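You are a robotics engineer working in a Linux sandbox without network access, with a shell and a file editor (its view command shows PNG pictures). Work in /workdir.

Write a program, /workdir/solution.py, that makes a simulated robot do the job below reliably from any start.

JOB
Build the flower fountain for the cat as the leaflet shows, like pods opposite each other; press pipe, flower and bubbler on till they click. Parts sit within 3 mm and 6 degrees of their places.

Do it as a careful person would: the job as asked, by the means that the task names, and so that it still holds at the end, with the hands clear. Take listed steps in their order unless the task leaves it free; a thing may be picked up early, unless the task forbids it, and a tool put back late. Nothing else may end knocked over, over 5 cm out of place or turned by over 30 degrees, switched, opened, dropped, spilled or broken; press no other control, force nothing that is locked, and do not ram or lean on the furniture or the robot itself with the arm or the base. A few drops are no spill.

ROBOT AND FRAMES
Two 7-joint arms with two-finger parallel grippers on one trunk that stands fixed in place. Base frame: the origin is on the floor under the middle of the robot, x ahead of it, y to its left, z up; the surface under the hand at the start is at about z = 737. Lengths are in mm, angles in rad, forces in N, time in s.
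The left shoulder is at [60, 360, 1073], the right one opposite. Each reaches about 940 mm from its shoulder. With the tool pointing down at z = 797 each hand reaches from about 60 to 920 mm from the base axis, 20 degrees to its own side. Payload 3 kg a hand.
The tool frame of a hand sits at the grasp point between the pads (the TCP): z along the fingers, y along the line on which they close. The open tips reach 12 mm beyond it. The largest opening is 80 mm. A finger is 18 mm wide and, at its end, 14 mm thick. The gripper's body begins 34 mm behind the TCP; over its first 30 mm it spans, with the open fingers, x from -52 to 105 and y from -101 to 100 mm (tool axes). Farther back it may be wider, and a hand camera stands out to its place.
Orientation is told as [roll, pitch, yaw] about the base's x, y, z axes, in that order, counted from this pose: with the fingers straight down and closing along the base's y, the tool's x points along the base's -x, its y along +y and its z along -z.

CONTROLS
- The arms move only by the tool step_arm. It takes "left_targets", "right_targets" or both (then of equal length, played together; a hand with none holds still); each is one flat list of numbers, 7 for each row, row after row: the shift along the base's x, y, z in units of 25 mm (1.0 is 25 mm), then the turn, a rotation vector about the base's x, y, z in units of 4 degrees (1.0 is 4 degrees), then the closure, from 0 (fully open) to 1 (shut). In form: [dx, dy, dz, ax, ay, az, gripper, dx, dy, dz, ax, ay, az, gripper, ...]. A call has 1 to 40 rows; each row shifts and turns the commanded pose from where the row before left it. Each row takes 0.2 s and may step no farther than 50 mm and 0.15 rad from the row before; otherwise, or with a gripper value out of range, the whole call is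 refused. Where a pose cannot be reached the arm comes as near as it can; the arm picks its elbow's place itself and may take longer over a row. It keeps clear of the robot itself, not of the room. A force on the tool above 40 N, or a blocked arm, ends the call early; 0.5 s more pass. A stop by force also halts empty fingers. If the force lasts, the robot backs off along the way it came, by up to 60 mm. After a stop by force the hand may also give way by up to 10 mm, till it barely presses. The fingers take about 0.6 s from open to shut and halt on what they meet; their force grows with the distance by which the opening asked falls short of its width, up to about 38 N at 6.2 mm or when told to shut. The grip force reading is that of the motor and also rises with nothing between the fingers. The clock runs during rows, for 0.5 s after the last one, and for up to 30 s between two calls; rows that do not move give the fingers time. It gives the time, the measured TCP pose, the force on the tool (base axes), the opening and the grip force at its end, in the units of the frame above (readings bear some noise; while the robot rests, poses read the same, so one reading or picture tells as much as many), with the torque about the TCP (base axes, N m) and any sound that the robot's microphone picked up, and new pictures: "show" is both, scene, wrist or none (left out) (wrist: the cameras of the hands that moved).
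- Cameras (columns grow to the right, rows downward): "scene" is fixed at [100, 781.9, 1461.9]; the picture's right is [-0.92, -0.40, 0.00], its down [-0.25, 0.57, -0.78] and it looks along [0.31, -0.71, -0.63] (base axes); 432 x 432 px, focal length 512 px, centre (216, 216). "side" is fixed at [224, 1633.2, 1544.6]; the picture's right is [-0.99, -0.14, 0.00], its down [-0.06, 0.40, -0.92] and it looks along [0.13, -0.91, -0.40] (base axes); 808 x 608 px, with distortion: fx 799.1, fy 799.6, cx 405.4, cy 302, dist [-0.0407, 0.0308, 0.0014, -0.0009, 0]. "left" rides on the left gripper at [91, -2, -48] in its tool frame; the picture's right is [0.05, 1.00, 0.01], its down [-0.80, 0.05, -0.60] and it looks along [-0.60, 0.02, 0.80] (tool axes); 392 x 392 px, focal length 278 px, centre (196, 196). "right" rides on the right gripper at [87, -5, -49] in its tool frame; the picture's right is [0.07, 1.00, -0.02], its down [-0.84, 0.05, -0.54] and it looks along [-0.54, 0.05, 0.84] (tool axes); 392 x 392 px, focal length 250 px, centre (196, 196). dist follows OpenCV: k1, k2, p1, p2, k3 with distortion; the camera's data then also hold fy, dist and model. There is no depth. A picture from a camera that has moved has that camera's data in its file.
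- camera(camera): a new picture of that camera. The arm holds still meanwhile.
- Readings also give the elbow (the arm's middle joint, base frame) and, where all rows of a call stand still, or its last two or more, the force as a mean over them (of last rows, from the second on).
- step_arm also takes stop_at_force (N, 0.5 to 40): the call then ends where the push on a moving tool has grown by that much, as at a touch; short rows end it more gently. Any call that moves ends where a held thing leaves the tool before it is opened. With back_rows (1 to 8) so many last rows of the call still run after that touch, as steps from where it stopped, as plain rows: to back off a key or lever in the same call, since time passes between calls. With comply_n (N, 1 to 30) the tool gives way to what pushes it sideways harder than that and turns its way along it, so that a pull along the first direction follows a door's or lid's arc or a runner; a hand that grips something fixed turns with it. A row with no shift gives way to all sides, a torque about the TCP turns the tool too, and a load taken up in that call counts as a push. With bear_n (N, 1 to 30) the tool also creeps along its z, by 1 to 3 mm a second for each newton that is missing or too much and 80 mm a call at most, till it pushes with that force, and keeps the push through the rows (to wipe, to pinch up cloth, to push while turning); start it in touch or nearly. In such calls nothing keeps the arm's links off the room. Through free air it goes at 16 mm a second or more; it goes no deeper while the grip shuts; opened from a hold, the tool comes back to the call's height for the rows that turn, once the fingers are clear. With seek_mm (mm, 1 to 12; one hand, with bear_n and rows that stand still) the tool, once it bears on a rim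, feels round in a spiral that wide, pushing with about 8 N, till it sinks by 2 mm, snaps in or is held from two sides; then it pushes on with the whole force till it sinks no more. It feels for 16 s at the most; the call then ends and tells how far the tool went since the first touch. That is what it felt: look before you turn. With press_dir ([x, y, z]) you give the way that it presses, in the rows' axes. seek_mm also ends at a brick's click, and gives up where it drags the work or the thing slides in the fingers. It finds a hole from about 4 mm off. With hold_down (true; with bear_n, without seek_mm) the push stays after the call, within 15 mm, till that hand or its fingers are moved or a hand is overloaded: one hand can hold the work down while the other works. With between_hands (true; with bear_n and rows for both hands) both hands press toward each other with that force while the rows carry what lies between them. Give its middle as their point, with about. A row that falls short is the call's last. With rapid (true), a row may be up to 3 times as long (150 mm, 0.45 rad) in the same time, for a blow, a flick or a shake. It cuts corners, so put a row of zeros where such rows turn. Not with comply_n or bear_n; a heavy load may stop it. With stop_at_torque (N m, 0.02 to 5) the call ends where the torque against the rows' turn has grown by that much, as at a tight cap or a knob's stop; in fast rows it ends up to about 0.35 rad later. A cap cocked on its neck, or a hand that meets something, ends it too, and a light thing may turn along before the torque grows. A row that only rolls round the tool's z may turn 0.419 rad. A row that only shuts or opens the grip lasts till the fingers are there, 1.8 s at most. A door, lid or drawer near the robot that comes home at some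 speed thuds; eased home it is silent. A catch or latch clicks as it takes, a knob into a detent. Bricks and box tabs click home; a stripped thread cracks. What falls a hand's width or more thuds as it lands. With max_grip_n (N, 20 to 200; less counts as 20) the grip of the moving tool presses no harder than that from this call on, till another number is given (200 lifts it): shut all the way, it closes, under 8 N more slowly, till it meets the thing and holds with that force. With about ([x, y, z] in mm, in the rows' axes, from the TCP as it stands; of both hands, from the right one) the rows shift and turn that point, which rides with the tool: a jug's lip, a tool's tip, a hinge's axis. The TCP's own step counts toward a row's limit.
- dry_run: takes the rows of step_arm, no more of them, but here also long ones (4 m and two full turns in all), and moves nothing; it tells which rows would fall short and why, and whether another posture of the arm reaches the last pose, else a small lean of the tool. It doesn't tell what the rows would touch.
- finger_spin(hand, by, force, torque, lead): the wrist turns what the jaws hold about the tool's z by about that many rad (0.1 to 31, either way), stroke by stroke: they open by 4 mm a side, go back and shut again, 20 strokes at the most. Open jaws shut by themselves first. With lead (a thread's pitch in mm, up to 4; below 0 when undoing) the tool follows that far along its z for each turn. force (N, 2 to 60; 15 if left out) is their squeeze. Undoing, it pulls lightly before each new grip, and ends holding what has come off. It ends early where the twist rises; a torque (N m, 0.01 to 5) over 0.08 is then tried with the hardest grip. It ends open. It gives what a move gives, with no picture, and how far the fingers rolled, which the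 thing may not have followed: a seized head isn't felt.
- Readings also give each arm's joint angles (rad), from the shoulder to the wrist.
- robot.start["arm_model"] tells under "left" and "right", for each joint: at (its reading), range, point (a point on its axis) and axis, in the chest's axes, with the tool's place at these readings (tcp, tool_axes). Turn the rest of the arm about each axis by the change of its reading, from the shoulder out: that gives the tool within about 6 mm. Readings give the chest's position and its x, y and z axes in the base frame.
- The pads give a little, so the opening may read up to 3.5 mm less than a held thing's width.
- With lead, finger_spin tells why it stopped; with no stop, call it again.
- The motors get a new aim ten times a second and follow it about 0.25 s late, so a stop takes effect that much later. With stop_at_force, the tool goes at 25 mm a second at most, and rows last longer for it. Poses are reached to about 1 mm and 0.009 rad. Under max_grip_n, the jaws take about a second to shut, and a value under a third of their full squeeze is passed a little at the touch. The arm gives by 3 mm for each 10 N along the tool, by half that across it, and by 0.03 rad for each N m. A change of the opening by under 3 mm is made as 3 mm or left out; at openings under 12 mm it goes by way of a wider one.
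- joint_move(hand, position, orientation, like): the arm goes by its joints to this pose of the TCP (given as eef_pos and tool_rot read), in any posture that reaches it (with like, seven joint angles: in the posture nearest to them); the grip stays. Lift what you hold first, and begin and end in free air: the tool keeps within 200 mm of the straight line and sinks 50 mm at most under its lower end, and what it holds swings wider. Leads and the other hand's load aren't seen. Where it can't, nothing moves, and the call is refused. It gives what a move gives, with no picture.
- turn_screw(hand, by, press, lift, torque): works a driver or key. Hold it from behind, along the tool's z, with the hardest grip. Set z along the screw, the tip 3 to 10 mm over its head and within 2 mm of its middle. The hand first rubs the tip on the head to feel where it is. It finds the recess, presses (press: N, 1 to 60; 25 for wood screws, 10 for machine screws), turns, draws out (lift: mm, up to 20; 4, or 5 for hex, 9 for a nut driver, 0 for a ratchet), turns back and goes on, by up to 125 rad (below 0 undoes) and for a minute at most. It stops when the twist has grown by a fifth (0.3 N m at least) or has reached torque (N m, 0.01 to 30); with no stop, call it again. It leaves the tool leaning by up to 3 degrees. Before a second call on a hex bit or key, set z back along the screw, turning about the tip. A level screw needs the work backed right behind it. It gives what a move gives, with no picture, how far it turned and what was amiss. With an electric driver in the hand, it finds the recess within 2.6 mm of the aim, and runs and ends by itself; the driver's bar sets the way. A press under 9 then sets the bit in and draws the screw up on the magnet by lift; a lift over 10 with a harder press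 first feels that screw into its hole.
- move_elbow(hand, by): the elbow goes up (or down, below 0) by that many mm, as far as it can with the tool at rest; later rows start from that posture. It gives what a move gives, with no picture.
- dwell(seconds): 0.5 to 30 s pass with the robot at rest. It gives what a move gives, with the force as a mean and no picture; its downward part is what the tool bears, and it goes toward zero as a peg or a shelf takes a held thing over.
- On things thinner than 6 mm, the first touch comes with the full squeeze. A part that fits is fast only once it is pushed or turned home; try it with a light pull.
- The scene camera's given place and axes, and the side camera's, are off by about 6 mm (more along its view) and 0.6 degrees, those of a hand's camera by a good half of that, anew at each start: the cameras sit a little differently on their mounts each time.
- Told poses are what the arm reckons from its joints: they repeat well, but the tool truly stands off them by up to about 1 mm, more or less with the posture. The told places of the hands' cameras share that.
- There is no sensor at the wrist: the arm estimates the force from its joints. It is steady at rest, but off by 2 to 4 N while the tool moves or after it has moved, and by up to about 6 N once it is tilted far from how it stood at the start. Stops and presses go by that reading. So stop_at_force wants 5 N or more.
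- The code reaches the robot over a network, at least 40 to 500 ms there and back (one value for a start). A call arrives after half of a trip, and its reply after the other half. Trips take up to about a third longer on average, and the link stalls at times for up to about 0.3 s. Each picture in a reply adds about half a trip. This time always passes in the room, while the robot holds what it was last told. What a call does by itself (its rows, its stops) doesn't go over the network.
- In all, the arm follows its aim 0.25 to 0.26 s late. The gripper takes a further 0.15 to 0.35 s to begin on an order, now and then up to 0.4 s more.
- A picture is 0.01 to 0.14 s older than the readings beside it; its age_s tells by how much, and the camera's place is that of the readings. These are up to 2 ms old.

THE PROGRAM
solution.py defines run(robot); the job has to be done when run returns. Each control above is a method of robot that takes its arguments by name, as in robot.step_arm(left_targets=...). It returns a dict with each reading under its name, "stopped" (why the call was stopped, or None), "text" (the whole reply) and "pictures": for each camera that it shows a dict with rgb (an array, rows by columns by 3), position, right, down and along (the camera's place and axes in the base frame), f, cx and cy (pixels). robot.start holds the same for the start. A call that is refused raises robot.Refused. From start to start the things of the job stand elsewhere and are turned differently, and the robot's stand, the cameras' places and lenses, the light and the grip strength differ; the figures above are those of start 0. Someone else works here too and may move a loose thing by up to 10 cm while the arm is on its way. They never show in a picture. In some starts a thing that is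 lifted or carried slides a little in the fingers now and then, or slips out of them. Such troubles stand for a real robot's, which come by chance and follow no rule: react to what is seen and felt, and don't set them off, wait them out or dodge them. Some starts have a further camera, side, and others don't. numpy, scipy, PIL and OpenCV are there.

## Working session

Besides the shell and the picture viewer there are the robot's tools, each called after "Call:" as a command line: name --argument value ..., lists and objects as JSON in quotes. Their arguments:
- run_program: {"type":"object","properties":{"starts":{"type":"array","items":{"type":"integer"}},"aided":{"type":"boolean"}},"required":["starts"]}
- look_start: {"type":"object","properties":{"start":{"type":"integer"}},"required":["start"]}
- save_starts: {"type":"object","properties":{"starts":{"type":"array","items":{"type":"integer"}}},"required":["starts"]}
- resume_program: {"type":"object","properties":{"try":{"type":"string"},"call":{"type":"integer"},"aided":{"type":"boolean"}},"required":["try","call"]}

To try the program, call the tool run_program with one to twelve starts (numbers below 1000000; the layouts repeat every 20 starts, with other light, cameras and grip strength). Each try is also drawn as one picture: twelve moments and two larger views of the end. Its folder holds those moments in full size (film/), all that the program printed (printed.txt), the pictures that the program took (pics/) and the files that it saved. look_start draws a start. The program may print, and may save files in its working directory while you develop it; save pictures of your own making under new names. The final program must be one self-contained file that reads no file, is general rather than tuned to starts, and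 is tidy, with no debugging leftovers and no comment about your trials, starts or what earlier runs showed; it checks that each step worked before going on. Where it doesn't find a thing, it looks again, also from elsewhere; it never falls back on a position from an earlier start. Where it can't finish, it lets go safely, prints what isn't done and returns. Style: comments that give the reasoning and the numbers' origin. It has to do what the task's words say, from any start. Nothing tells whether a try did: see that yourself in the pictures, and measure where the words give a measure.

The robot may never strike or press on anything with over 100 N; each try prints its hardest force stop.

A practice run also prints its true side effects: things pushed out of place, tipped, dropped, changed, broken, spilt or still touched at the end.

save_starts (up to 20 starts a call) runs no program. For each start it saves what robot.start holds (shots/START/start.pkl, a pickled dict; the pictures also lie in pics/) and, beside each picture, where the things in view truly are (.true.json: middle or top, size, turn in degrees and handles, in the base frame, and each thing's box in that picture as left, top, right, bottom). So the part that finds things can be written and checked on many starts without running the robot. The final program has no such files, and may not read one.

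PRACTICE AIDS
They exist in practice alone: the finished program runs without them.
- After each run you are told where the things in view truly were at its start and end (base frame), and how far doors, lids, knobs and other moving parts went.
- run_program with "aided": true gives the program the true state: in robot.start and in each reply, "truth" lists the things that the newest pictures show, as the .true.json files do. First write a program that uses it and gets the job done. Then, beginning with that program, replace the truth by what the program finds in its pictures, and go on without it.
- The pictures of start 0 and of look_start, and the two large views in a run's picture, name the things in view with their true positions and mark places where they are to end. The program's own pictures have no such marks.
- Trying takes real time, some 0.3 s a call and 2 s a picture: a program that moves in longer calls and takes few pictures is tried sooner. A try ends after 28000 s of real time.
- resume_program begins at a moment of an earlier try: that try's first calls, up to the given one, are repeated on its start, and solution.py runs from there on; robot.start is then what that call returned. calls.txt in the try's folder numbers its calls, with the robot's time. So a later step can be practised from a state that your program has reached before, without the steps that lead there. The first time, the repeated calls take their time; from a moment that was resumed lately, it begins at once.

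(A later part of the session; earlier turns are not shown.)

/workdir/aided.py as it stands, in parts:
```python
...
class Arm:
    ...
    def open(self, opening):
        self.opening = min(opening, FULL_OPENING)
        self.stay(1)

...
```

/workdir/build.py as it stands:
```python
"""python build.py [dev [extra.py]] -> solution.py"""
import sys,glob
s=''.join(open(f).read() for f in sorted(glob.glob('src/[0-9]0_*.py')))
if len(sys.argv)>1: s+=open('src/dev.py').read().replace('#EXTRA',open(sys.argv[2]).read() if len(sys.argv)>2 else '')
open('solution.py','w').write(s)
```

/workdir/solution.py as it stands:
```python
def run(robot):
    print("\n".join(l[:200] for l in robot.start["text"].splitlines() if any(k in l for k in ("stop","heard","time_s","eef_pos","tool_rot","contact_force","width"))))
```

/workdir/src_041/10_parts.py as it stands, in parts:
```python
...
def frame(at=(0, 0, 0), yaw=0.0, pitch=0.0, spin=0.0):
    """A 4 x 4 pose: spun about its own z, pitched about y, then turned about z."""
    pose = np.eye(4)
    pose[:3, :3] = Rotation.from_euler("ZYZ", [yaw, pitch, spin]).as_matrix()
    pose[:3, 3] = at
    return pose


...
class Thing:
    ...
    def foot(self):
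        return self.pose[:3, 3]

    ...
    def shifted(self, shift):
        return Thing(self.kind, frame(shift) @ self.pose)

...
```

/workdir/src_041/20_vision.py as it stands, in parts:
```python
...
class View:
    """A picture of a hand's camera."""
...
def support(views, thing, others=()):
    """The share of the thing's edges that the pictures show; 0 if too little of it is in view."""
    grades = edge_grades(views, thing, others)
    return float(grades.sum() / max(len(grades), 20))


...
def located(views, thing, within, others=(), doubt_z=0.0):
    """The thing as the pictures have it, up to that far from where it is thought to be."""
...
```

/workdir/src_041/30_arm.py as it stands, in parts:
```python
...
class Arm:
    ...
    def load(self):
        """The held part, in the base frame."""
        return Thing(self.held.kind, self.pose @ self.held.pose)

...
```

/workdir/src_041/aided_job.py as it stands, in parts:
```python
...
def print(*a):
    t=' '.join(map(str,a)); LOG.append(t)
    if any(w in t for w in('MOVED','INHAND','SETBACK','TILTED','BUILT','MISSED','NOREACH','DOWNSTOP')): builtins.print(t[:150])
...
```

Call:
resume_program --try "043_start1011" --call 296

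```text
start 1011: the program ran to its end; ended at 542 s after 0 calls; force stops 0; side effects: cf riser is still touched; picture: runs/047_start1011/film.png
truly, at the start (base frame, mm): fountain pump middle [438.0, -5.0, 757.0], turned -58.0 degrees; pump foam block middle [371.0, 140.0, 750.0], turned 171.0 degrees; pump foam block middle [450.0, 70.0, 750.0], turned 57.0 degrees; filter carrier middle [549.0, 294.0, 753.0], turned 12.0 degrees; charcoal pod middle [481.0, -258.0, 747.0], turned 129.0 degrees; resin pod middle [478.0, -183.0, 747.0], turned -20.0 degrees; charcoal pod middle [441.0, -409.0, 747.0], turned 10.0 degrees; resin pod middle [370.0, -16.0, 747.0], turned -88.0 degrees; drinking dish middle [643.0, -205.0, 751.0], turned -68.0 degrees; leaf collar middle [427.0, -119.0, 744.0], turned 18.0 degrees; riser pipe middle [598.0, -374.0, 792.0], turned -87.0 degrees; flower spout middle [361.0, 297.0, 747.0], turned -163.0 degrees; spout bubbler middle [384.0, 406.0, 746.0], turned 180.0 degrees; fountain basin middle [632.0, 23.0, 762.0], turned -103.0 degrees
truly, at the end (base frame, mm): fountain pump middle [632.0, 22.0, 763.0], turned -103.0 degrees; pump foam block middle [624.0, -13.0, 756.0], turned 78.0 degrees; pump foam block middle [639.0, 59.0, 756.0], turned 78.0 degrees; filter carrier middle [549.0, 294.0, 753.0], turned 12.0 degrees; charcoal pod middle [455.0, -256.0, 747.0], turned 89.0 degrees; resin pod middle [478.0, -183.0, 747.0], turned -20.0 degrees; charcoal pod middle [441.0, -409.0, 747.0], turned 10.0 degrees; resin pod middle [370.0, -16.0, 747.0], turned -88.0 degrees; drinking dish middle [643.0, -205.0, 751.0], turned -68.0 degrees; leaf collar middle [427.0, -119.0, 744.0], turned 18.0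 degrees; riser pipe middle [421.0, 59.0, 768.0], turned -60.0 degrees; flower spout middle [361.0, 297.0, 747.0], turned -163.0 degrees; spout bubbler middle [384.0, 406.0, 746.0], turned 180.0 degrees; fountain basin middle [632.0, 23.0, 762.0], turned -103.0 degrees
time_s: 541.9
left_eef_pos: [406.0, 50.6, 777.0]
left_tool_rot: [-0.002, -0.349, 0.525]
left_contact_force: [-0.4, 0.4, -0.7]
left_width: 14.7
right_eef_pos: [431.3, -613.7, 1005.6]
right_tool_rot: [-0.002, -0.002, 1.001]
right_contact_force: [-0.7, 0.8, -0.4]
right_width: 28.5
```

Call:
resume_program --try "043_start1011" --call 675

```text
start 1011: the program ran to its end; ended at 1168 s after 0 calls; force stops 0; side effects: none; picture: runs/048_start1011/film.png
truly, at the start (base frame, mm): fountain pump middle [438.0, -5.0, 757.0], turned -58.0 degrees; pump foam block middle [371.0, 140.0, 750.0], turned 171.0 degrees; pump foam block middle [450.0, 70.0, 750.0], turned 57.0 degrees; filter carrier middle [549.0, 294.0, 753.0], turned 12.0 degrees; charcoal pod middle [481.0, -258.0, 747.0], turned 129.0 degrees; resin pod middle [478.0, -183.0, 747.0], turned -20.0 degrees; charcoal pod middle [441.0, -409.0, 747.0], turned 10.0 degrees; resin pod middle [370.0, -16.0, 747.0], turned -88.0 degrees; drinking dish middle [643.0, -205.0, 751.0], turned -68.0 degrees; leaf collar middle [427.0, -119.0, 744.0], turned 18.0 degrees; riser pipe middle [598.0, -374.0, 792.0], turned -87.0 degrees; flower spout middle [361.0, 297.0, 747.0], turned -163.0 degrees; spout bubbler middle [384.0, 406.0, 746.0], turned 180.0 degrees; fountain basin middle [632.0, 23.0, 762.0], turned -103.0 degrees
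truly, at the end (base frame, mm): fountain pump middle [632.0, 22.0, 763.0], turned -103.0 degrees; pump foam block middle [624.0, -13.0, 756.0], turned 78.0 degrees; pump foam block middle [639.0, 59.0, 756.0], turned 78.0 degrees; filter carrier middle [632.0, 21.0, 798.0], turned -12.0 degrees; charcoal pod middle [672.0, 48.0, 802.0], turned 121.0 degrees; resin pod middle [657.0, -20.0, 802.0], turned -1.0 degrees; charcoal pod middle [591.0, -5.0, 802.0], turned 58.0 degrees; resin pod middle [606.0, 62.0, 802.0], turned -100.0 degrees; drinking dish middle [632.0, 22.0, 823.0], turned -42.0 degrees; leaf collar middle [427.0, -119.0, 744.0], turned 18.0 degrees; riser pipe middle [632.0, 22.0, 820.0], turned 155.0 degrees; flower spout middle [361.0, 297.0, 747.0], turned -163.0 degrees; spout bubbler middle [631.0, 22.0, 878.0], turned 140.0 degrees; fountain basin middle [632.0, 23.0, 762.0], turned -103.0 degrees; fountain leaflet middle [915.0, 0.0, 868.0], turned -85.0 degrees
```

```bash
cd /workdir && cp solution_042.py solution.py; grep -n -B6 -A4 -m1 "passed its limit" runs/022_start154/log.txt | cut -c1-230; echo; grep -H "passed its limit" runs/0[123]*/log.txt runs/04*/log.txt | cut -c1-160; awk '$1>=420 {printf "%s:%.1f:%s ", $1,$2-t,substr($4,1,1)} {t=$2}' runs/043_start1011/calls.txt
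```

```text
85- 263.2   SEAT [ 671.3 -119.   741.3] home z 764.2
86- 267.2   shot 39 insert right [ 671.  -118.9  826.4] [72.1  0.1]
87- 267.2     SUP insert 0.81 basin err [-0.4 -0.4 -1.9] dyaw 0.2 tilt 0/0
88- 272.8    right {'stop_at_force': 7} [671.4, -118.4, 779.6] F [0.9, 2.5, 0.3] w 26.4 
89- 277.7    right {'stop_at_force': 7} [671.7, -119.1, 769.5] F [0.4, 1.2, -1.1] w 26.4 ['touch']
90- 279.3    right {'bear_n': 12} [671.1, -119.1, 762.7] F [-2.1, 0.3, 3.2] w 26.6 
91: 280.6    right {} [671.2, -119.0, 761.4] F [1.5, 2.1, 1.5] w 40.6 ['stops so far: 1, the hardest at 40 N', 'stopped in row 1 (right hand): the force on the tool passed its limit at 40 N (the readings are from after the stop); 
92- 282.4    right {} [671.1, -119.7, 823.9] F [-0.4, 1.7, -1.2] w 40.6 ['stops so far: 1, the hardest at 40 N']
93- 285.4    right {} [674.1, -128.2, 854.8] F [0.6, 2.1, 0.0] w 79.7 ['stops so far: 1, the hardest at 40 N']
94- 285.4   shot 40 confirm right [ 674.1 -128.2  854.8] [107.5   0.2]
95- 289.9    right {} [722.9, -97.9, 860.2] F [-0.6, 0.0, -1.8] w 79.7 ['stops so far: 1, the hardest at 40 N']

runs/020_start114/log.txt: 494.2    right {'max_grip_n': 20} [642.2, -109.4, 776.3] F [0.8, 0.6, 1.2] w 13.6 ['stops so far: 1, the hardest at 48 N', 'stopped i
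runs/020_start118/log.txt:1371.4    left {'max_grip_n': 200} [633.8, 16.6, 769.8] F [0.8, -0.5, 3.5] w 50.2 ['stops so far: 1, the hardest at 40 N', 'stopped in
runs/021_start144/log.txt:1984.1    right {'stop_at_force': 7} [709.6, -120.5, 901.2] F [-1.0, -0.6, 4.4] w 19.6 ['stops so far: 1, the hardest at 43 N', 'stopp
runs/022_start154/log.txt: 280.6    right {} [671.2, -119.0, 761.4] F [1.5, 2.1, 1.5] w 40.6 ['stops so far: 1, the hardest at 40 N', 'stopped in row 1 (right h
runs/030_start177/log.txt:1241.9    left {'max_grip_n': 200} [402.2, 132.7, 771.5] F [-0.2, 4.4, 4.4] w 21.3 ['stops so far: 1, the hardest at 40 N', 'stopped i
runs/030_start182/log.txt: 398.6    right {'max_grip_n': 200} [418.4, -226.8, 753.0] F [0.4, -1.2, 3.5] w 47.4 ['stops so far: 1, the hardest at 44 N', 'stopped
runs/030_start183/log.txt:1625.5    left {'max_grip_n': 200} [449.1, -211.6, 766.1] F [1.5, 0.2, 3.0] w 20.8 ['stops so far: 1, the hardest at 52 N', 'stopped i
420:1.9:s 421:1.2:s 422:0.2:d 423:5.4:s 424:0.1:c 425:1.0:s 426:5.8:s 427:2.4:s 428:1.2:s 429:1.3:s 430:0.1:d 431:2.6:s 432:0.1:c 433:0.3:d 434:2.2:s 435:0.1:c 436:0.3:d 437:5.2:s 438:1.1:m 439:0.1:c 440:1.8:d 441:5.2:s 442:0.2:d 443:6.1:s 444:0.1:c 445:0.9:d 446:3.0:s 447:1.3:m 448:0.1:c 449:0.2:d 450:2.1:s 451:0.1:c 452:0.9:s 453:2.4:s 454:1.9:s 455:1.2:s 456:0.2:d 457:4.4:s 458:0.1:c 459:1.0:s 460:5.8:s 461:0.8:s 462:0.9:s 463:0.8:s 464:0.8:s 465:2.0:s 466:1.3:s 467:1.2:s 468:0.2:d 469:1.8:s 470:0.1:c 471:0.3:d 472:5.2:s 473:0.1:c 474:0.2:d 475:2.3:s 476:0.1:c 477:1.4:d 478:8.0:s 479:1.2:m 480:0.1:c 481:1.1:d 482:4.4:s 483:0.1:c 484:0.2:d 485:3.0:s 486:0.1:c 487:0.9:s 488:0.8:s 489:0.9:s 490:0.8:s 491:2.2:s 492:1.4:s 493:1.2:s 494:0.2:d 495:6.2:s 496:0.1:c 497:1.0:s 498:5.8:s 499:0.8:s 500:2.4:s 501:1.4:s 502:1.3:s 503:0.2:d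 504:4.8:s 505:0.1:c 506:0.2:d 507:3.7:s 508:0.1:c 509:0.2:d 510:3.6:s 511:0.1:c 512:1.5:d 513:5.4:s 514:0.2:d 515:5.8:s 516:0.1:c 517:0.8:d 518:3.2:s 519:0.1:c 520:0.2:d 521:2.4:s 522:1.1:m 523:0.1:c 524:0.9:s 525:0.8:s 526:2.4:s 527:1.9:s 528:1.3:s 529:0.1:d 530:4.6:s 531:0.1:c 532:1.0:s 533:5.8:s 534:2.0:s 535:1.6:s 536:1.2:s 537:0.2:d 538:3.8:s 539:1.1:m 540:0.1:c 541:0.3:d 542:3.8:s 543:0.1:c 544:0.2:d 545:3.7:s 546:0.1:c 547:1.2:d 548:5.9:s 549:0.2:d 550:5.6:s 551:0.1:c 552:0.9:d 553:2.4:s 554:0.1:c 555:0.3:d 556:2.2:s 557:0.1:c 558:0.9:s 559:2.5:s 560:1.1:s 561:1.0:s 562:1.2:s 563:0.2:d 564:4.6:s 565:0.1:c 566:1.1:s 567:1.5:s 568:0.8:s 569:0.8:s 570:0.8:s 571:5.7:s 572:1.2:s 573:1.6:s 574:0.2:d 575:4.0:s 576:0.1:c 577:0.5:d 578:5.2:s 579:0.1:c 580:0.3:d 581:2.2:s 582:0.1:c 583:1.5:d 584:5.4:s 585:0.2:d 586:5.7:s 587:0.1:c 588:0.5:d 589:3.2:s 590:0.1:c 591:1.0:d 592:2.1:s 593:0.1:c 594:2.3:s 595:1.6:s 596:1.2:s 597:0.2:d 598:4.6:s 599:0.1:c 600:1.0:s 601:1.3:s 602:0.8:s 603:0.9:s 604:0.9:s 605:3.7:s 606:1.2:s 607:1.2:s 608:0.2:d 609:3.8:s 610:0.1:c 611:0.3:d 612:4.4:s 613:0.1:c 614:0.3:d 615:3.0:s 616:0.1:c 617:1.5:d 618:4.4:s 619:0.1:c 620:0.5:d 621:4.0:s 622:0.1:c 623:0.8:d 624:1.8:s 625:0.1:c 626:2.7:s 627:2.0:s 628:1.2:s 629:0.1:d 630:5.7:s 631:0.1:c 632:1.1:s 633:1.2:s 634:0.8:s 635:0.8:s 636:0.8:s 637:0.9:s 638:2.2:s 639:1.4:s 640:1.4:s 641:1.5:s 642:1.2:s 643:1.2:s 644:0.7:d 645:3.0:s 646:0.1:c 647:0.5:d 648:4.5:s 649:0.1:c 650:0.2:d 651:2.0:s 652:0.2:c 653:0.9:s 654:0.8:s 655:0.8:s 656:0.8:s 657:2.2:s 658:1.6:s 659:1.3:s 660:0.1:d 661:6.7:s 662:0.1:c 663:1.0:s 664:1.4:s 665:0.8:s 666:0.8:s 667:0.9:s 668:0.8:s 669:1.9:s 670:1.4:s 671:1.5:s 672:1.5:s 673:1.5:s 674:0.8:s 675:0.1:d 676:5.3:s 
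```

```bash
cd /workdir && cat > solution.py <<'EOF'
def run(robot):
    print("\n".join(l[:200] for l in robot.start["text"].splitlines() if any(k in l for k in ("stop","heard","time_s","eef_pos","tool_rot","contact_force","width"))))
EOF
python - <<'EOF'
import cv2,numpy as np,json
ims=[cv2.imread(f'runs/043_start1011/pics/{n}.png') for n in ('594_left','597_left','602_right','605_right','608_right','617_right')]
cv2.imwrite('v.png',np.vstack([np.hstack(ims[:3]),np.hstack(ims[3:])]))
import glob
for f in sorted(glob.glob('runs/043_start1011/pics/[56]*.json')):
    d=json.load(open(f)); print(f[-15:],np.round(d['position']),end='; ')
EOF
```

```text
/506_right.json [648. -10. 957.]; /518_right.json [655. -18. 950.]; /522_right.json [598.  69. 978.]; /525_right.json [546. 133. 950.]; /529_right.json [640.  23. 966.]; /532_right.json [ 440. -416.  883.]; /535_right.json [ 522. -435.  832.]; /545_right.json [664.  37. 957.]; /555_right.json [634. -87. 950.]; /558_right.json [582.  -7. 978.]; /561_right.json [537.  71. 950.]; s/566_left.json [619.  29. 969.]; s/569_left.json [ 478. -174.  886.]; s/573_left.json [450. -98. 835.]; s/582_left.json [604.  52. 958.]; s/591_left.json [699.  70. 952.]; s/594_left.json [598.  11. 969.]; s/597_left.json [ 604. -101.  953.]; /602_right.json [627.  27. 981.]; /605_right.json [ 632. -204.  950.]; /608_right.json [ 560. -214.  840.]; /617_right.json [561. -20. 964.]; /628_right.json [ 566.  111. 1000.]; /631_right.json [ 628.    9. 1032.]; /634_right.json [683. -77. 999.]; s/639_left.json [621.  15. 985.]; s/642_left.json [ 414. -116.  885.]; s/645_left.json [369. -52. 829.]; s/652_left.json [552.  63. 957.]; s/663_left.json [669. 113. 997.]; s/666_left.json [ 618.   17. 1025.]; s/669_left.json [580. -61. 996.]; s/672_left.json [618.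  32. 984.]; s/675_left.json [349. 297. 886.]; s/678_left.json [296. 325. 856.]; s/685_left.json [588.  80. 976.]; 
```

Call:
resume_program --try "043_start1011" --call 560

```text
start 1011: the program ran to its end; ended at 996 s after 0 calls; force stops 1, the hardest at 178 N; side effects: none; picture: runs/049_start1011/film.png
truly, at the start (base frame, mm): fountain pump middle [438.0, -5.0, 757.0], turned -58.0 degrees; pump foam block middle [371.0, 140.0, 750.0], turned 171.0 degrees; pump foam block middle [450.0, 70.0, 750.0], turned 57.0 degrees; filter carrier middle [549.0, 294.0, 753.0], turned 12.0 degrees; charcoal pod middle [481.0, -258.0, 747.0], turned 129.0 degrees; resin pod middle [478.0, -183.0, 747.0], turned -20.0 degrees; charcoal pod middle [441.0, -409.0, 747.0], turned 10.0 degrees; resin pod middle [370.0, -16.0, 747.0], turned -88.0 degrees; drinking dish middle [643.0, -205.0, 751.0], turned -68.0 degrees; leaf collar middle [427.0, -119.0, 744.0], turned 18.0 degrees; riser pipe middle [598.0, -374.0, 792.0], turned -87.0 degrees; flower spout middle [361.0, 297.0, 747.0], turned -163.0 degrees; spout bubbler middle [384.0, 406.0, 746.0], turned 180.0 degrees; fountain basin middle [632.0, 23.0, 762.0], turned -103.0 degrees
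truly, at the end (base frame, mm): 
time_s: 995.7
left_eef_pos: [430.9, 614.2, 1004.6]
left_tool_rot: [0.003, 0.005, -1.0]
left_contact_force: [0.1, -2.1, 0.7]
left_width: 80.0
right_eef_pos: [626.6, -393.2, 748.2]
right_tool_rot: [0.005, 0.004, -0.191]
right_contact_force: [0.1, -0.4, -0.1]
right_width: 0.0
stops so far: 1, the hardest at 178 N
```

```bash
cd /workdir && python build.py && cmp solution.py runs/043_start1011/solution.py && echo "same as the tested clean build" && grep -n -i -E "truth|open\(|pickle|debug|trial run|start [0-9]" solution.py
```

```text
same as the tested clean build
```

Call:
run_program --starts '[20406,31711,45005,52218,68813,77302,81547,93159,104728,250094]'

```text
start 20406: the program ran to its end; ended at 772 s after 508 calls; force stops 0; side effects: none; picture: runs/050_start20406/film.png
truly, at the start (base frame, mm): fountain pump middle [332.0, 424.0, 765.0], turned 148.0 degrees; pump foam block middle [471.0, 110.0, 758.0], turned -153.0 degrees; pump foam block middle [399.0, 610.0, 758.0], turned -34.0 degrees; filter carrier middle [669.0, -2.0, 761.0], turned 112.0 degrees; charcoal pod middle [452.0, 29.0, 755.0], turned 90.0 degrees; resin pod middle [529.0, -39.0, 755.0], turned 25.0 degrees; charcoal pod middle [395.0, 205.0, 755.0], turned 105.0 degrees; resin pod middle [570.0, -167.0, 755.0], turned -100.0 degrees; drinking dish middle [549.0, 529.0, 759.0], turned 120.0 degrees; leaf collar middle [368.0, 293.0, 753.0], turned -63.0 degrees; riser pipe middle [660.0, -126.0, 800.0], turned -84.0 degrees; flower spout middle [468.0, 349.0, 755.0], turned 123.0 degrees; spout bubbler middle [463.0, -143.0, 755.0], turned -6.0 degrees; fountain basin middle [564.0, 200.0, 770.0], turned -43.0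 degrees
truly, at the end (base frame, mm): fountain pump middle [564.0, 200.0, 771.0], turned 136.0 degrees; pump foam block middle [590.0, 175.0, 764.0], turned 137.0 degrees; pump foam block middle [536.0, 226.0, 764.0], turned -43.0 degrees; filter carrier middle [564.0, 200.0, 806.0], turned 137.0 degrees; charcoal pod middle [563.0, 248.0, 810.0], turned 136.0 degrees; resin pod middle [517.0, 199.0, 810.0], turned 42.0 degrees; charcoal pod middle [565.0, 152.0, 810.0], turned 62.0 degrees; resin pod middle [613.0, 201.0, 810.0], turned -69.0 degrees; drinking dish middle [565.0, 201.0, 831.0], turned 92.0 degrees; leaf collar middle [565.0, 198.0, 855.0], turned -79.0 degrees; riser pipe middle [564.0, 200.0, 828.0], turned -54.0 degrees; flower spout middle [564.0, 200.0, 877.0], turned 91.0 degrees; spout bubbler middle [564.0, 200.0, 891.0], turned 26.0 degrees
The fountain is built.

start 31711: the program ran to its end; ended at 868 s after 534 calls; force stops 0; side effects: none; picture: runs/050_start31711/film.png
truly, at the start (base frame, mm): fountain pump middle [438.0, -5.0, 768.0], turned -58.0 degrees; pump foam block middle [371.0, 140.0, 761.0], turned 171.0 degrees; pump foam block middle [450.0, 70.0, 761.0], turned 57.0 degrees; filter carrier middle [549.0, 294.0, 764.0], turned 12.0 degrees; charcoal pod middle [481.0, -258.0, 758.0], turned 129.0 degrees; resin pod middle [478.0, -183.0, 758.0], turned -20.0 degrees; charcoal pod middle [441.0, -409.0, 758.0], turned 10.0 degrees; resin pod middle [370.0, -16.0, 758.0], turned -88.0 degrees; drinking dish middle [643.0, -205.0, 762.0], turned -68.0 degrees; leaf collar middle [427.0, -119.0, 756.0], turned 18.0 degrees; riser pipe middle [598.0, -374.0, 803.0], turned -87.0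 degrees; flower spout middle [361.0, 297.0, 758.0], turned -163.0 degrees; spout bubbler middle [384.0, 406.0, 758.0], turned 180.0 degrees; fountain basin middle [632.0, 23.0, 773.0], turned -103.0 degrees; fountain leaflet middle [915.0, 0.0, 880.0], turned -85.0 degrees
truly, at the end (base frame, mm): fountain pump middle [632.0, 19.0, 774.0], turned -102.0 degrees; pump foam block middle [624.0, -17.0, 767.0], turned 77.0 degrees; pump foam block middle [640.0, 55.0, 767.0], turned 79.0 degrees; filter carrier middle [632.0, 19.0, 809.0], turned -12.0 degrees; charcoal pod middle [672.0, 45.0, 813.0], turned 147.0 degrees; resin pod middle [658.0, -21.0, 813.0], turned -2.0 degrees; charcoal pod middle [591.0, -7.0, 813.0], turned 58.0 degrees; resin pod middle [606.0, 60.0, 813.0], turned -100.0 degrees; drinking dish middle [632.0, 19.0, 834.0], turned -57.0 degrees; leaf collar middle [634.0, 20.0, 858.0], turned 42.0 degrees; riser pipe middle [632.0, 19.0, 831.0], turned -54.0 degrees; flower spout middle [632.0, 19.0, 880.0], turned 167.0 degrees; spout bubbler middle [632.0, 19.0, 894.0], turned 137.0 degrees
The fountain is built.

start 45005: the program ran to its end; ended at 978 s after 538 calls; force stops 0; side effects: none; picture: runs/050_start45005/film.png
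truly, at the start (base frame, mm): fountain pump middle [645.0, -297.0, 763.0], turned -49.0 degrees; pump foam block middle [541.0, -44.0, 756.0], turned 35.0 degrees; pump foam block middle [498.0, -7.0, 756.0], turned 6.0 degrees; filter carrier middle [770.0, 286.0, 759.0], turned 21.0 degrees; charcoal pod middle [553.0, -469.0, 753.0], turned -124.0 degrees; resin pod middle [525.0, 312.0, 753.0], turned 32.0 degrees; charcoal pod middle [614.0, 80.0, 753.0], turned 15.0 degrees; resin pod middle [516.0, -405.0, 753.0], turned 109.0 degrees; drinking dish middle [780.0, -278.0, 757.0], turned 166.0 degrees; leaf collar middle [700.0, 111.0, 751.0], turned 125.0 degrees; riser pipe middle [679.0, -425.0, 798.0], turned -92.0 degrees; flower spout middle [576.0, 7.0, 753.0], turned 5.0 degrees; spout bubbler middle [580.0, -144.0, 753.0], turned -109.0 degrees
truly, at the end (base frame, mm): fountain pump middle [749.0, -72.0, 769.0], turned 47.0 degrees; pump foam block middle [724.0, -99.0, 762.0], turned 46.0 degrees; pump foam block middle [774.0, -45.0, 762.0], turned 46.0 degrees; filter carrier middle [749.0, -72.0, 804.0], turned -44.0 degrees; charcoal pod middle [797.0, -71.0, 808.0], turned -93.0 degrees; resin pod middle [750.0, -119.0, 808.0], turned 63.0 degrees; charcoal pod middle [701.0, -73.0, 808.0], turned 2.0 degrees; resin pod middle [748.0, -23.0, 808.0], turned 140.0 degrees; drinking dish middle [750.0, -72.0, 829.0], turned -179.0 degrees; leaf collar middle [748.0, -70.0, 853.0], turned 118.0 degrees; riser pipe middle [749.0, -72.0, 826.0], turned -61.0 degrees; flower spout middle [749.0, -72.0, 875.0], turned 1.0 degrees; spout bubbler middle [749.0, -72.0, 889.0], turned -111.0 degrees
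The fountain is built.

start 52218: the program ran to its end; ended at 768 s after 507 calls; force stops 0; side effects: none; picture: runs/050_start52218/film.png
truly, at the start (base frame, mm): fountain pump middle [526.0, -270.0, 767.0], turned -109.0 degrees; pump foam block middle [598.0, 242.0, 760.0], turned 154.0 degrees; pump foam block middle [570.0, 158.0, 760.0], turned -76.0 degrees; filter carrier middle [641.0, -353.0, 763.0], turned -68.0 degrees; charcoal pod middle [807.0, -427.0, 757.0], turned -93.0 degrees; resin pod middle [512.0, -29.0, 757.0], turned 14.0 degrees; charcoal pod middle [434.0, -413.0, 757.0], turned 135.0 degrees; resin pod middle [520.0, -465.0, 757.0], turned -91.0 degrees; drinking dish middle [791.0, 224.0, 761.0], turned 98.0 degrees; leaf collar middle [471.0, -117.0, 755.0], turned 40.0 degrees; riser pipe middle [586.0, -467.0, 802.0], turned -102.0 degrees; flower spout middle [605.0, 34.0, 757.0], turned -12.0 degrees; spout bubbler middle [517.0, 160.0, 757.0], turned -4.0 degrees; fountain basin middle [667.0, -142.0, 772.0], turned -132.0 degrees
truly, at the end (base frame, mm): fountain pump middle [666.0, -142.0, 773.0], turned -132.0 degrees; pump foam block middle [692.0, -114.0, 766.0], turned 49.0 degrees; pump foam block middle [642.0, -169.0, 766.0], turned -132.0 degrees; filter carrier middle [666.0, -142.0, 808.0], turned -42.0 degrees; charcoal pod middle [663.0, -94.0, 812.0], turned -59.0 degrees; resin pod middle [619.0, -145.0, 812.0], turned -3.0 degrees; charcoal pod middle [669.0, -190.0, 812.0], turned 153.0 degrees; resin pod middle [715.0, -139.0, 812.0], turned -57.0 degrees; drinking dish middle [667.0, -142.0, 833.0], turned 63.0 degrees; leaf collar middle [669.0, -141.0, 857.0],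 turned 12.0 degrees; riser pipe middle [666.0, -142.0, 830.0], turned -68.0 degrees; flower spout middle [666.0, -142.0, 879.0], turned 3.0 degrees; spout bubbler middle [666.0, -142.0, 893.0], turned -31.0 degrees
The fountain is built.

start 68813: the program ran to its end; ended at 1077 s after 591 calls; force stops 0; side effects: none; picture: runs/050_start68813/film.png
truly, at the start (base frame, mm): fountain pump middle [407.0, 149.0, 764.0], turned 5.0 degrees; pump foam block middle [421.0, 294.0, 757.0], turned -97.0 degrees; pump foam block middle [347.0, 492.0, 757.0], turned -71.0 degrees; filter carrier middle [688.0, -71.0, 760.0], turned 95.0 degrees; charcoal pod middle [383.0, 433.0, 754.0], turned -96.0 degrees; resin pod middle [439.0, 15.0, 754.0], turned 1.0 degrees; charcoal pod middle [550.0, -81.0, 754.0], turned 139.0 degrees; resin pod middle [540.0, -300.0, 754.0], turned -46.0 degrees; drinking dish middle [602.0, 366.0, 758.0], turned -66.0 degrees; leaf collar middle [710.0, -293.0, 751.0], turned 156.0 degrees; riser pipe middle [680.0, -222.0, 799.0], turned -77.0 degrees; flower spout middle [463.0, -60.0, 754.0], turned -132.0 degrees; spout bubbler middle [447.0, 107.0, 754.0], turned 34.0 degrees; fountain basin middle [603.0, 114.0, 769.0], turned -63.0 degrees; fountain leaflet middle [886.0, 324.0, 875.0], turned -72.0 degrees
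truly, at the end (base frame, mm): fountain pump middle [604.0, 114.0, 770.0], turned -63.0 degrees; pump foam block middle [621.0, 82.0, 763.0], turned -63.0 degrees; pump foam block middle [587.0, 147.0, 763.0], turned -63.0 degrees; filter carrier middle [604.0, 114.0, 805.0], turned 117.0 degrees; charcoal pod middle [589.0, 68.0, 809.0], turned -143.0 degrees; resin pod middle [650.0, 98.0, 809.0], turned 12.0 degrees; charcoal pod middle [620.0, 159.0, 809.0], turned 166.0 degrees; resin pod middle [559.0, 128.0, 809.0], turned -7.0 degrees; drinking dish middle [605.0, 114.0, 830.0], turned -94.0 degrees; leaf collar middle [602.0, 113.0, 853.0], turned -173.0 degrees; riser pipe middle [604.0, 114.0, 827.0], turned -51.0 degrees; flower spout middle [604.0, 114.0, 876.0], turned -109.0 degrees; spout bubbler middle [604.0, 114.0, 890.0], turned 45.0 degrees
Looking again: the drinking dish slipped out of the fingers.
The fountain is built.

start 77302: the program ran to its end; ended at 947 s after 540 calls; force stops 0; side effects: none; picture: runs/050_start77302/film.png
truly, at the start (base frame, mm): fountain pump middle [403.0, -7.0, 761.0], turned -160.0 degrees; pump foam block middle [399.0, 309.0, 754.0], turned 176.0 degrees; pump foam block middle [748.0, 64.0, 754.0], turned -38.0 degrees; filter carrier middle [639.0, 293.0, 757.0], turned -32.0 degrees; charcoal pod middle [431.0, 443.0, 751.0], turned -88.0 degrees; resin pod middle [502.0, 286.0, 751.0], turned 168.0 degrees; charcoal pod middle [523.0, -345.0, 751.0], turned 100.0 degrees; resin pod middle [404.0, 76.0, 751.0], turned -156.0 degrees; drinking dish middle [589.0, -160.0, 755.0], turned -82.0 degrees; leaf collar middle [417.0, -224.0, 748.0], turned 91.0 degrees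; riser pipe middle [544.0, -281.0, 796.0], turned -96.0 degrees; flower spout middle [564.0, 486.0, 751.0], turned -99.0 degrees; spout bubbler middle [470.0, 63.0, 751.0], turned 85.0 degrees; fountain basin middle [604.0, 88.0, 766.0], turned -90.0 degrees; fountain leaflet middle [882.0, 105.0, 872.0], turned -92.0 degrees
truly, at the end (base frame, mm): fountain pump middle [604.0, 89.0, 767.0], turned -90.0 degrees; pump foam block middle [604.0, 52.0, 760.0], turned 88.0 degrees; pump foam block middle [604.0, 126.0, 760.0], turned -90.0 degrees; filter carrier middle [604.0, 88.0, 802.0], turned 0.0 degrees; charcoal pod middle [570.0, 54.0, 806.0], turned -133.0 degrees; resin pod middle [639.0, 55.0, 806.0], turned 153.0 degrees; charcoal pod middle [638.0, 122.0, 806.0], turned 146.0 degrees; resin pod middle [570.0, 122.0, 806.0], turned -155.0 degrees; drinking dish middle [605.0, 89.0, 827.0], turned -75.0 degrees; leaf collar middle [603.0, 90.0, 850.0], turned 126.0 degrees; riser pipe middle [604.0, 89.0, 824.0], turned -66.0 degrees; flower spout middle [604.0, 89.0, 873.0], turned -135.0 degrees; spout bubbler middle [604.0, 89.0, 887.0], turned 84.0 degrees
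The fountain is built.

start 81547: the program ran to its end; ended at 850 s after 511 calls; force stops 0; side effects: none; picture: runs/050_start81547/film.png
truly, at the start (base frame, mm): fountain pump middle [335.0, 188.0, 758.0], turned -72.0 degrees; pump foam block middle [312.0, 534.0, 751.0], turned 16.0 degrees; pump foam block middle [390.0, -7.0, 751.0], turned -45.0 degrees; filter carrier middle [558.0, 372.0, 754.0], turned 44.0 degrees; charcoal pod middle [746.0, -129.0, 748.0], turned -116.0 degrees; resin pod middle [351.0, 30.0, 748.0], turned -97.0 degrees; charcoal pod middle [401.0, -188.0, 748.0], turned -27.0 degrees; resin pod middle [385.0, 267.0, 748.0], turned 106.0 degrees; drinking dish middle [592.0, -109.0, 752.0], turned -83.0 degrees; leaf collar middle [432.0, 556.0, 746.0], turned -25.0 degrees; riser pipe middle [599.0, -261.0, 793.0], turned -82.0 degrees; flower spout middle [621.0, 209.0, 748.0], turned 26.0 degrees; spout bubbler middle [346.0, 325.0, 748.0], turned -42.0 degrees; fountain basin middle [513.0, 116.0, 763.0], turned -124.0 degrees; fountain leaflet middle [837.0, 170.0, 870.0], turned -72.0 degrees
truly, at the end (base frame, mm): fountain pump middle [513.0, 115.0, 764.0], turned -123.0 degrees; pump foam block middle [493.0, 86.0, 757.0], turned -124.0 degrees; pump foam block middle [534.0, 147.0, 757.0], turned 56.0 degrees; filter carrier middle [513.0, 116.0, 799.0], turned 57.0 degrees; charcoal pod middle [503.0, 163.0, 803.0], turned -75.0 degrees; resin pod middle [466.0, 106.0, 803.0], turned -70.0 degrees; charcoal pod middle [523.0, 69.0, 803.0], turned -1.0 degrees; resin pod middle [560.0, 126.0, 803.0], turned 103.0 degrees; drinking dish middle [513.0, 115.0, 824.0], turned -63.0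 degrees; leaf collar middle [513.0, 113.0, 848.0], turned -87.0 degrees; riser pipe middle [513.0, 115.0, 821.0], turned -41.0 degrees; flower spout middle [513.0, 115.0, 870.0], turned 12.0 degrees; spout bubbler middle [513.0, 115.0, 884.0], turned -60.0 degrees
The fountain is built.

start 93159: the program ran to its end; ended at 925 s after 611 calls; force stops 0; side effects: none; picture: runs/050_start93159/film.png
truly, at the start (base frame, mm): fountain pump middle [512.0, -78.0, 763.0], turned 11.0 degrees; pump foam block middle [470.0, 278.0, 756.0], turned -110.0 degrees; pump foam block middle [472.0, 511.0, 756.0], turned 163.0 degrees; filter carrier middle [742.0, -169.0, 759.0], turned 53.0 degrees; charcoal pod middle [444.0, -43.0, 753.0], turned -35.0 degrees; resin pod middle [450.0, 17.0, 753.0], turned -2.0 degrees; charcoal pod middle [551.0, -293.0, 753.0], turned 10.0 degrees; resin pod middle [546.0, -214.0, 753.0], turned 4.0 degrees; drinking dish middle [697.0, 326.0, 757.0], turned -110.0 degrees; leaf collar middle [409.0, 467.0, 750.0], turned 50.0 degrees; riser pipe middle [650.0, -299.0, 798.0], turned -84.0 degrees; flower spout middle [410.0, 364.0, 753.0], turned -102.0 degrees; spout bubbler middle [441.0, 117.0, 753.0], turned 161.0 degrees; fountain basin middle [644.0, 31.0, 768.0], turned -29.0 degrees
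truly, at the end (base frame, mm): fountain pump middle [645.0, 31.0, 769.0], turned -29.0 degrees; pump foam block middle [612.0, 49.0, 762.0], turned 151.0 degrees; pump foam block middle [676.0, 14.0, 762.0], turned 151.0 degrees; filter carrier middle [645.0, 32.0, 804.0], turned -119.0 degrees; charcoal pod middle [690.0, 45.0, 808.0], turned -43.0 degrees; resin pod middle [659.0, -14.0, 808.0], turned -17.0 degrees; charcoal pod middle [600.0, 18.0, 808.0], turned 41.0 degrees; resin pod middle [633.0, 78.0, 808.0], turned 35.0 degrees; drinking dish middle [645.0, 32.0, 829.0], turned -134.0 degrees; leaf collar middle [647.0, 32.0, 852.0], turned 7.0 degrees; riser pipe middle [645.0, 31.0, 826.0], turned -52.0 degrees; flower spout middle [645.0, 31.0, 875.0], turned -119.0 degrees; spout bubbler middle [645.0, 31.0, 889.0], turned 147.0 degrees
Looking again: the pump is not where it was.
Looking again: the filter carrier slipped out of the fingers.
The fountain is built.

start 104728: the program ran to its end; ended at 892 s after 558 calls; force stops 0; side effects: none; picture: runs/050_start104728/film.png
truly, at the start (base frame, mm): fountain pump middle [524.0, 55.0, 765.0], turned -173.0 degrees; pump foam block middle [548.0, 11.0, 758.0], turned 128.0 degrees; pump foam block middle [443.0, 125.0, 758.0], turned -70.0 degrees; filter carrier middle [752.0, -181.0, 761.0], turned -92.0 degrees; charcoal pod middle [494.0, 175.0, 755.0], turned 126.0 degrees; resin pod middle [516.0, 362.0, 755.0], turned 145.0 degrees; charcoal pod middle [701.0, 240.0, 755.0], turned -92.0 degrees; resin pod middle [902.0, -272.0, 755.0], turned -26.0 degrees; drinking dish middle [518.0, 498.0, 759.0], turned -87.0 degrees; leaf collar middle [594.0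, -139.0, 752.0], turned 21.0 degrees; riser pipe middle [739.0, -307.0, 800.0], turned -92.0 degrees; flower spout middle [604.0, 287.0, 755.0], turned -61.0 degrees; spout bubbler middle [529.0, -69.0, 755.0], turned -67.0 degrees; fountain basin middle [726.0, 70.0, 770.0], turned -40.0 degrees; fountain leaflet middle [943.0, 49.0, 877.0], turned -79.0 degrees
truly, at the end (base frame, mm): fountain pump middle [727.0, 70.0, 771.0], turned 140.0 degrees; pump foam block middle [755.0, 46.0, 764.0], turned 139.0 degrees; pump foam block middle [698.0, 94.0, 764.0], turned -40.0 degrees; filter carrier middle [727.0, 70.0, 806.0], turned 140.0 degrees; charcoal pod middle [730.0, 22.0, 810.0], turned 116.0 degrees; resin pod middle [775.0, 74.0, 810.0], turned 106.0 degrees; charcoal pod middle [722.0, 118.0, 810.0], turned -102.0 degrees; resin pod middle [679.0, 66.0, 810.0], turned -21.0 degrees; drinking dish middle [727.0, 69.0, 831.0], turned -130.0 degrees; leaf collar middle [729.0, 71.0, 854.0], turned 33.0 degrees; riser pipe middle [727.0, 70.0, 828.0], turned -57.0 degrees; flower spout middle [727.0, 70.0, 877.0], turned -86.0 degrees; spout bubbler middle [727.0, 70.0, 891.0], turned -47.0 degrees
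Looking again: the foam block is not where it was.
The fountain is built.

start 250094: the program ran to its end; ended at 812 s after 531 calls; force stops 0; side effects: none; picture: runs/050_start250094/film.png
truly, at the start (base frame, mm): fountain pump middle [603.0, -204.0, 760.0], turned -18.0 degrees; pump foam block middle [484.0, -99.0, 753.0], turned -74.0 degrees; pump foam block middle [543.0, 55.0, 753.0], turned 83.0 degrees; filter carrier middle [708.0, 125.0, 756.0], turned -62.0 degrees; charcoal pod middle [534.0, -48.0, 750.0], turned -175.0 degrees; resin pod middle [470.0, -318.0, 750.0], turned 175.0 degrees; charcoal pod middle [778.0, 329.0, 750.0], turned 85.0 degrees; resin pod middle [529.0, 316.0, 750.0], turned -67.0 degrees; drinking dish middle [725.0, -343.0, 754.0], turned -11.0 degrees; leaf collar middle [612.0, 352.0, 748.0], turned -101.0 degrees; riser pipe middle [616.0, -463.0, 795.0], turned -114.0 degrees; flower spout middle [527.0, -402.0, 750.0], turned -114.0 degrees; spout bubbler middle [442.0, -159.0, 750.0], turned -173.0 degrees; fountain basin middle [683.0, -84.0, 765.0], turned -108.0 degrees
truly, at the end (base frame, mm): fountain pump middle [683.0, -84.0, 766.0], turned 72.0 degrees; pump foam block middle [672.0, -119.0, 759.0], turned -108.0 degrees; pump foam block middle [694.0, -49.0, 759.0], turned 74.0 degrees; filter carrier middle [684.0, -84.0, 801.0], turned 162.0 degrees; charcoal pod middle [706.0, -126.0, 805.0], turned 167.0 degrees; resin pod middle [726.0, -63.0, 805.0], turned -173.0 degrees; charcoal pod middle [662.0, -42.0, 805.0], turned 52.0 degrees; resin pod middle [641.0, -107.0, 805.0], turned -97.0 degrees; drinking dish middle [683.0, -84.0, 826.0], turned 13.0 degrees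; leaf collar middle [682.0, -85.0, 850.0], turned -144.0 degrees; riser pipe middle [683.0, -84.0, 823.0], turned -88.0 degrees; flower spout middle [683.0, -84.0, 873.0], turned -62.0 degrees; spout bubbler middle [683.0, -84.0, 886.0], turned -175.0 degrees
The fountain is built.
```

```bash
cd /workdir && python - <<'EOF'
import re
s=open('chk.py').read()
D='''D = {
20406:"765 564 200 -43|564 200 771 136|590 175 764 137|536 226 764 -43|564 200 806 137|563 248 810 0|517 199 810 0|565 152 810 0|613 201 810 0|565 201 831 92|565 198 855 -79|564 200 828 0|564 200 877 91|564 200 891 0",
31711:"768 632 23 -103|632 19 774 -102|624 -17 767 77|640 55 767 79|632 19 809 -12|672 45 813 0|658 -21 813 0|591 -7 813 0|606 60 813 0|632 19 834 -57|634 20 858 42|632 19 831 0|632 19 880 167|632 19 894 0",
"31711, from the pump":"768 632 19 -103|632 19 774 -102|624 -17 767 77|640 55 767 79|632 19 809 -12|672 45 813 0|658 -21 813 0|591 -7 813 0|606 60 813 0|632 19 834 -57|634 20 858 42|632 19 831 0|632 19 880 167|632 19 894 0",
45005:"763 749 -72 -133|749 -72 769 47|724 -99 762 46|774 -45 762 46|749 -72 804 -44|797 -71 808 0|750 -119 808 0|701 -73 808 0|748 -23 808 0|750 -72 829 -179|748 -70 853 118|749 -72 826 0|749 -72 875 1|749 -72 889 0",
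52218:"767 667 -142 -132|666 -142 773 -132|692 -114 766 49|642 -169 766 -132|666 -142 808 -42|663 -94 812 0|619 -145 812 0|669 -190 812 0|715 -139 812 0|667 -142 833 63|669 -141 857 12|666 -142 830 0|666 -142 879 3|666 -142 893 0",
68813:"764 603 114 -63|604 114 770 -63|621 82 763 -63|587 147 763 -63|604 114 805 117|589 68 809 0|650 98 809 0|620 159 809 0|559 128 809 0|605 114 830 -94|602 113 853 -173|604 114 827 0|604 114 876 -109|604 114 890 0",
77302:"761 604 88 -90|604 89 767 -90|604 52 760 88|604 126 760 -90|604 88 802 0|570 54 806 0|639 55 806 0|638 122 806 0|570 122 806 0|605 89 827 -75|603 90 850 126|604 89 824 0|604 89 873 -135|604 89 887 0",
81547:"758 513 116 -124|513 115 764 -123|493 86 757 -124|534 147 757 56|513 116 799 57|503 163 803 0|466 106 803 0|523 69 803 0|560 126 803 0|513 115 824 -63|513 113 848 -87|513 115 821 0|513 115 870 12|513 115 884 0",
93159:"763 644 31 -29|645 31 769 -29|612 49 762 151|676 14 762 151|645 32 804 -119|690 45 808 0|659 -14 808 0|600 18 808 0|633 78 808 0|645 32 829 -134|647 32 852 7|645 31 826 0|645 31 875 -119|645 31 889 0",
104728:"765 726 70 -40|727 70 771 140|755 46 764 139|698 94 764 -40|727 70 806 140|730 22 810 0|775 74 810 0|722 118 810 0|679 66 810 0|727 69 831 -130|729 71 854 33|727 70 828 0|727 70 877 -86|727 70 891 0",
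250094:"760 683 -84 -108|683 -84 766 72|672 -119 759 -108|694 -49 759 74|684 -84 801 162|706 -126 805 0|726 -63 805 0|662 -42 805 0|641 -107 805 0|683 -84 826 13|682 -85 850 -144|683 -84 823 0|683 -84 873 -62|683 -84 886 0"}
'''
exec(s[:s.index('D = {')]+D+s[s.index('names='):])
import cv2,glob,json,numpy as np
fs=sorted(glob.glob('runs/050_start31711/pics/*.png'))
# the basin's rim where it began (red) and centred on the pump's end place (green)
pick=[f for f in fs[4:] if np.hypot(*(np.array(json.load(open(f[:-4]+'.json'))['position'][:2])-[632,21]))<30]
print([f[-13:] for f in pick])
out=[]
for f in [pick[0],pick[len(pick)//3],fs[-1]]:
    d=json.load(open(f[:-4]+'.json')); im=cv2.resize(cv2.imread(f),None,fx=1.3,fy=1.3)
    out.append(im)
cv2.imwrite('v.png',np.hstack(out))
EOF
cmp solution.py runs/050_start31711/solution.py && echo same; ls runs/050_start31711/film
```

```text
20406 worst 1.4 mm (dish), 1 deg (pump); like pods apart [96, 96]
31711 worst 4.2 mm (foam), 2 deg (foam); like pods apart [96, 96]
31711, from the pump worst 0.8 mm (collar), 2 deg (foam); like pods apart [96, 96]
45005 worst 1.0 mm (re), 1 deg (foam); like pods apart [96, 96]
52218 worst 1.2 mm (re), 1 deg (foam); like pods apart [96, 96]
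68813 worst 2.0 mm (dish), 2 deg (collar); like pods apart [96, 96]
77302 worst 1.4 mm (re), 2 deg (foam); like pods apart [96, 96]
81547 worst 1.0 mm (flower), 1 deg (pump); like pods apart [96, 96]
93159 worst 1.4 mm (carrier), 0 deg (pump); like pods apart [94, 96]
104728 worst 1.4 mm (dish), 1 deg (foam); like pods apart [96, 96]
250094 worst 1.2 mm (re), 2 deg (foam); like pods apart [95, 96]
['/045_left.png', '/054_left.png', '/066_left.png', '077_right.png', '084_right.png', '097_right.png', '/106_left.png', '/137_left.png', '146_right.png', '/189_left.png', '232_right.png', '/260_left.png', '/273_left.png', '/290_left.png', '298_right.png', '328_right.png', '334_right.png', '375_right.png', '/416_left.png', '/445_left.png', '453_right.png', '484_right.png', '/493_left.png', '/526_left.png', '/557_left.png']
same
00_0s.png
01_37s.png
02_63s.png
03_107s.png
04_148s.png
05_217s.png
06_272s.png
07_378s.png
08_467s.png
09_652s.png
10_765s.png
11_868s.png
```

View /workdir/runs/050_start31711/film.png

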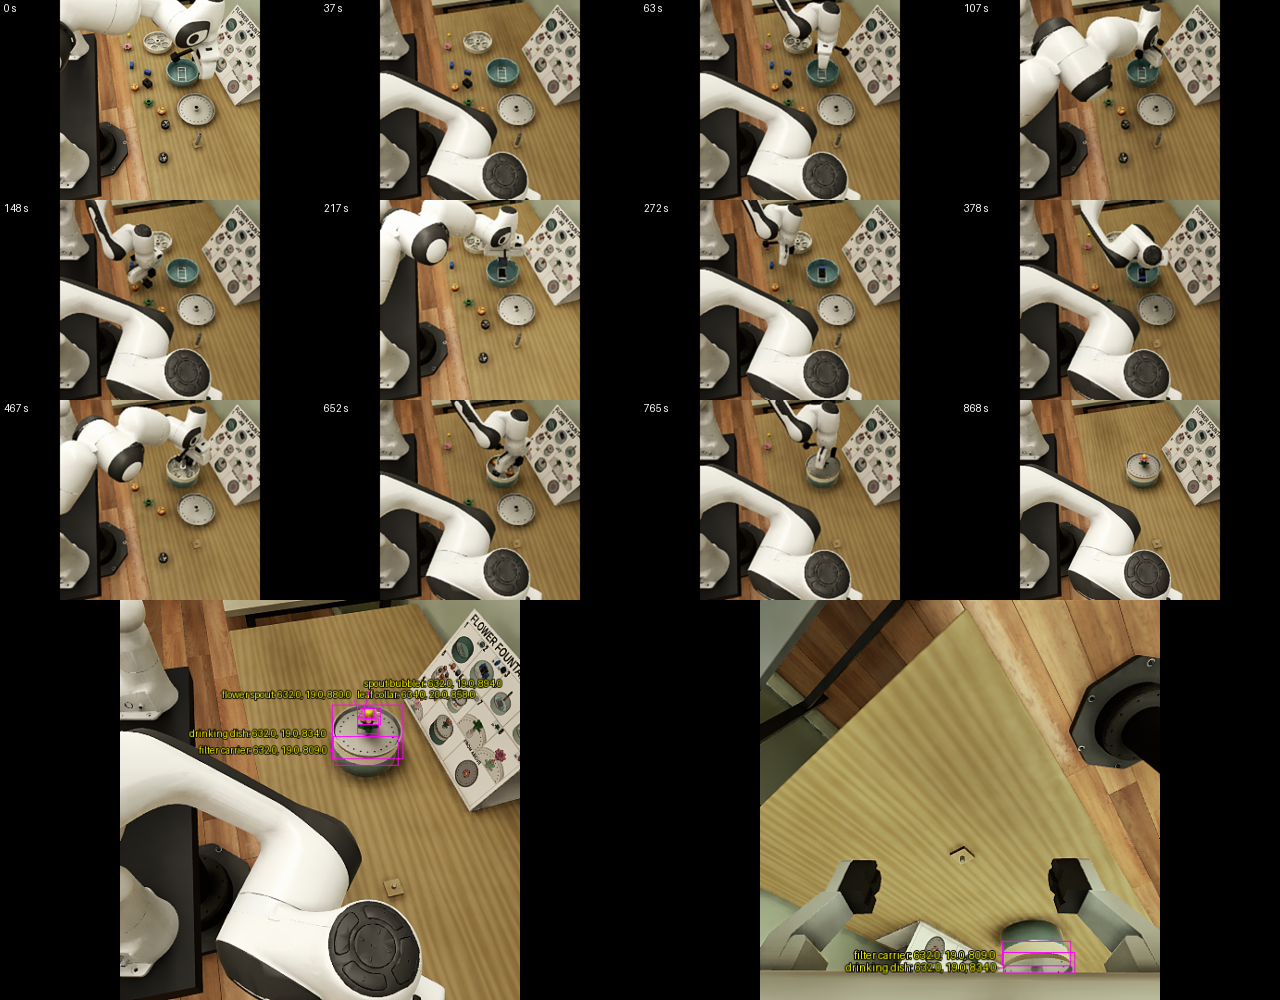

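```bash
cd /workdir && cat > a.py <<'EOF'
import glob,json,cv2,numpy as np,types
import solution as S
R='runs/050_start31711/pics/'
for f in sorted(glob.glob(R+'*.png'))[4:]:
    n=int(f[len(R):len(R)+3]); d=json.load(open(f[:-4]+'.json'))
    if not 130<n<262 or np.hypot(*(np.array(d['position'][:2])-[632,21]))>45: continue
    d['rgb']=cv2.imread(f)[...,::-1]
    v=S.View(d,types.SimpleNamespace(width=80,pose=S.frame((0,0,3000)),mount_error=np.eye(4)))
    pump=S.Thing(S.PUMP,S.frame((632,21,753),-103*S.DEG))
    b=S.located([v],S.Thing(S.BASIN,S.frame((632,21,747),-103*S.DEG)),12,[pump],6)
    p=S.located([v],pump.shifted(b.foot-[632,21,747]),8,[b])
    print(f[len(R):],'basin',b.foot.round(1),'%.2f'%S.support([v],b,[p]),'pump - basin',(p.foot-b.foot)[:2].round(1),'%.2f'%S.support([v],p,[b]),'cam right',np.round(d['right'],2))
EOF
python a.py; rm -rf __pycache__; cmp solution.py runs/050_start31711/solution.py && echo "solution.py is the tested file"
```

```text
137_left.png basin [633.2  20.8 741.7] 0.93 pump - basin [-0.1  0.7] 0.82 cam right [ 0.47  0.88 -0.02]
146_right.png basin [633.1  26.2 740. ] 0.88 pump - basin [-0.2 -0.7] 0.82 cam right [-0.97  0.24 -0.03]
189_left.png basin [630.   17.1 741.4] 0.79 pump - basin [0.3 0.6] 0.99 cam right [ 0.99 -0.16 -0.02]
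232_right.png basin [632.   22.6 740. ] 0.75 pump - basin [-0.2 -1. ] 0.83 cam right [-1.   -0.03 -0.02]
260_left.png basin [630.4  19.8 741.4] 0.75 pump - basin [0.  0.1] 0.91 cam right [ 0.99 -0.16 -0.  ]
solution.py is the tested file
```

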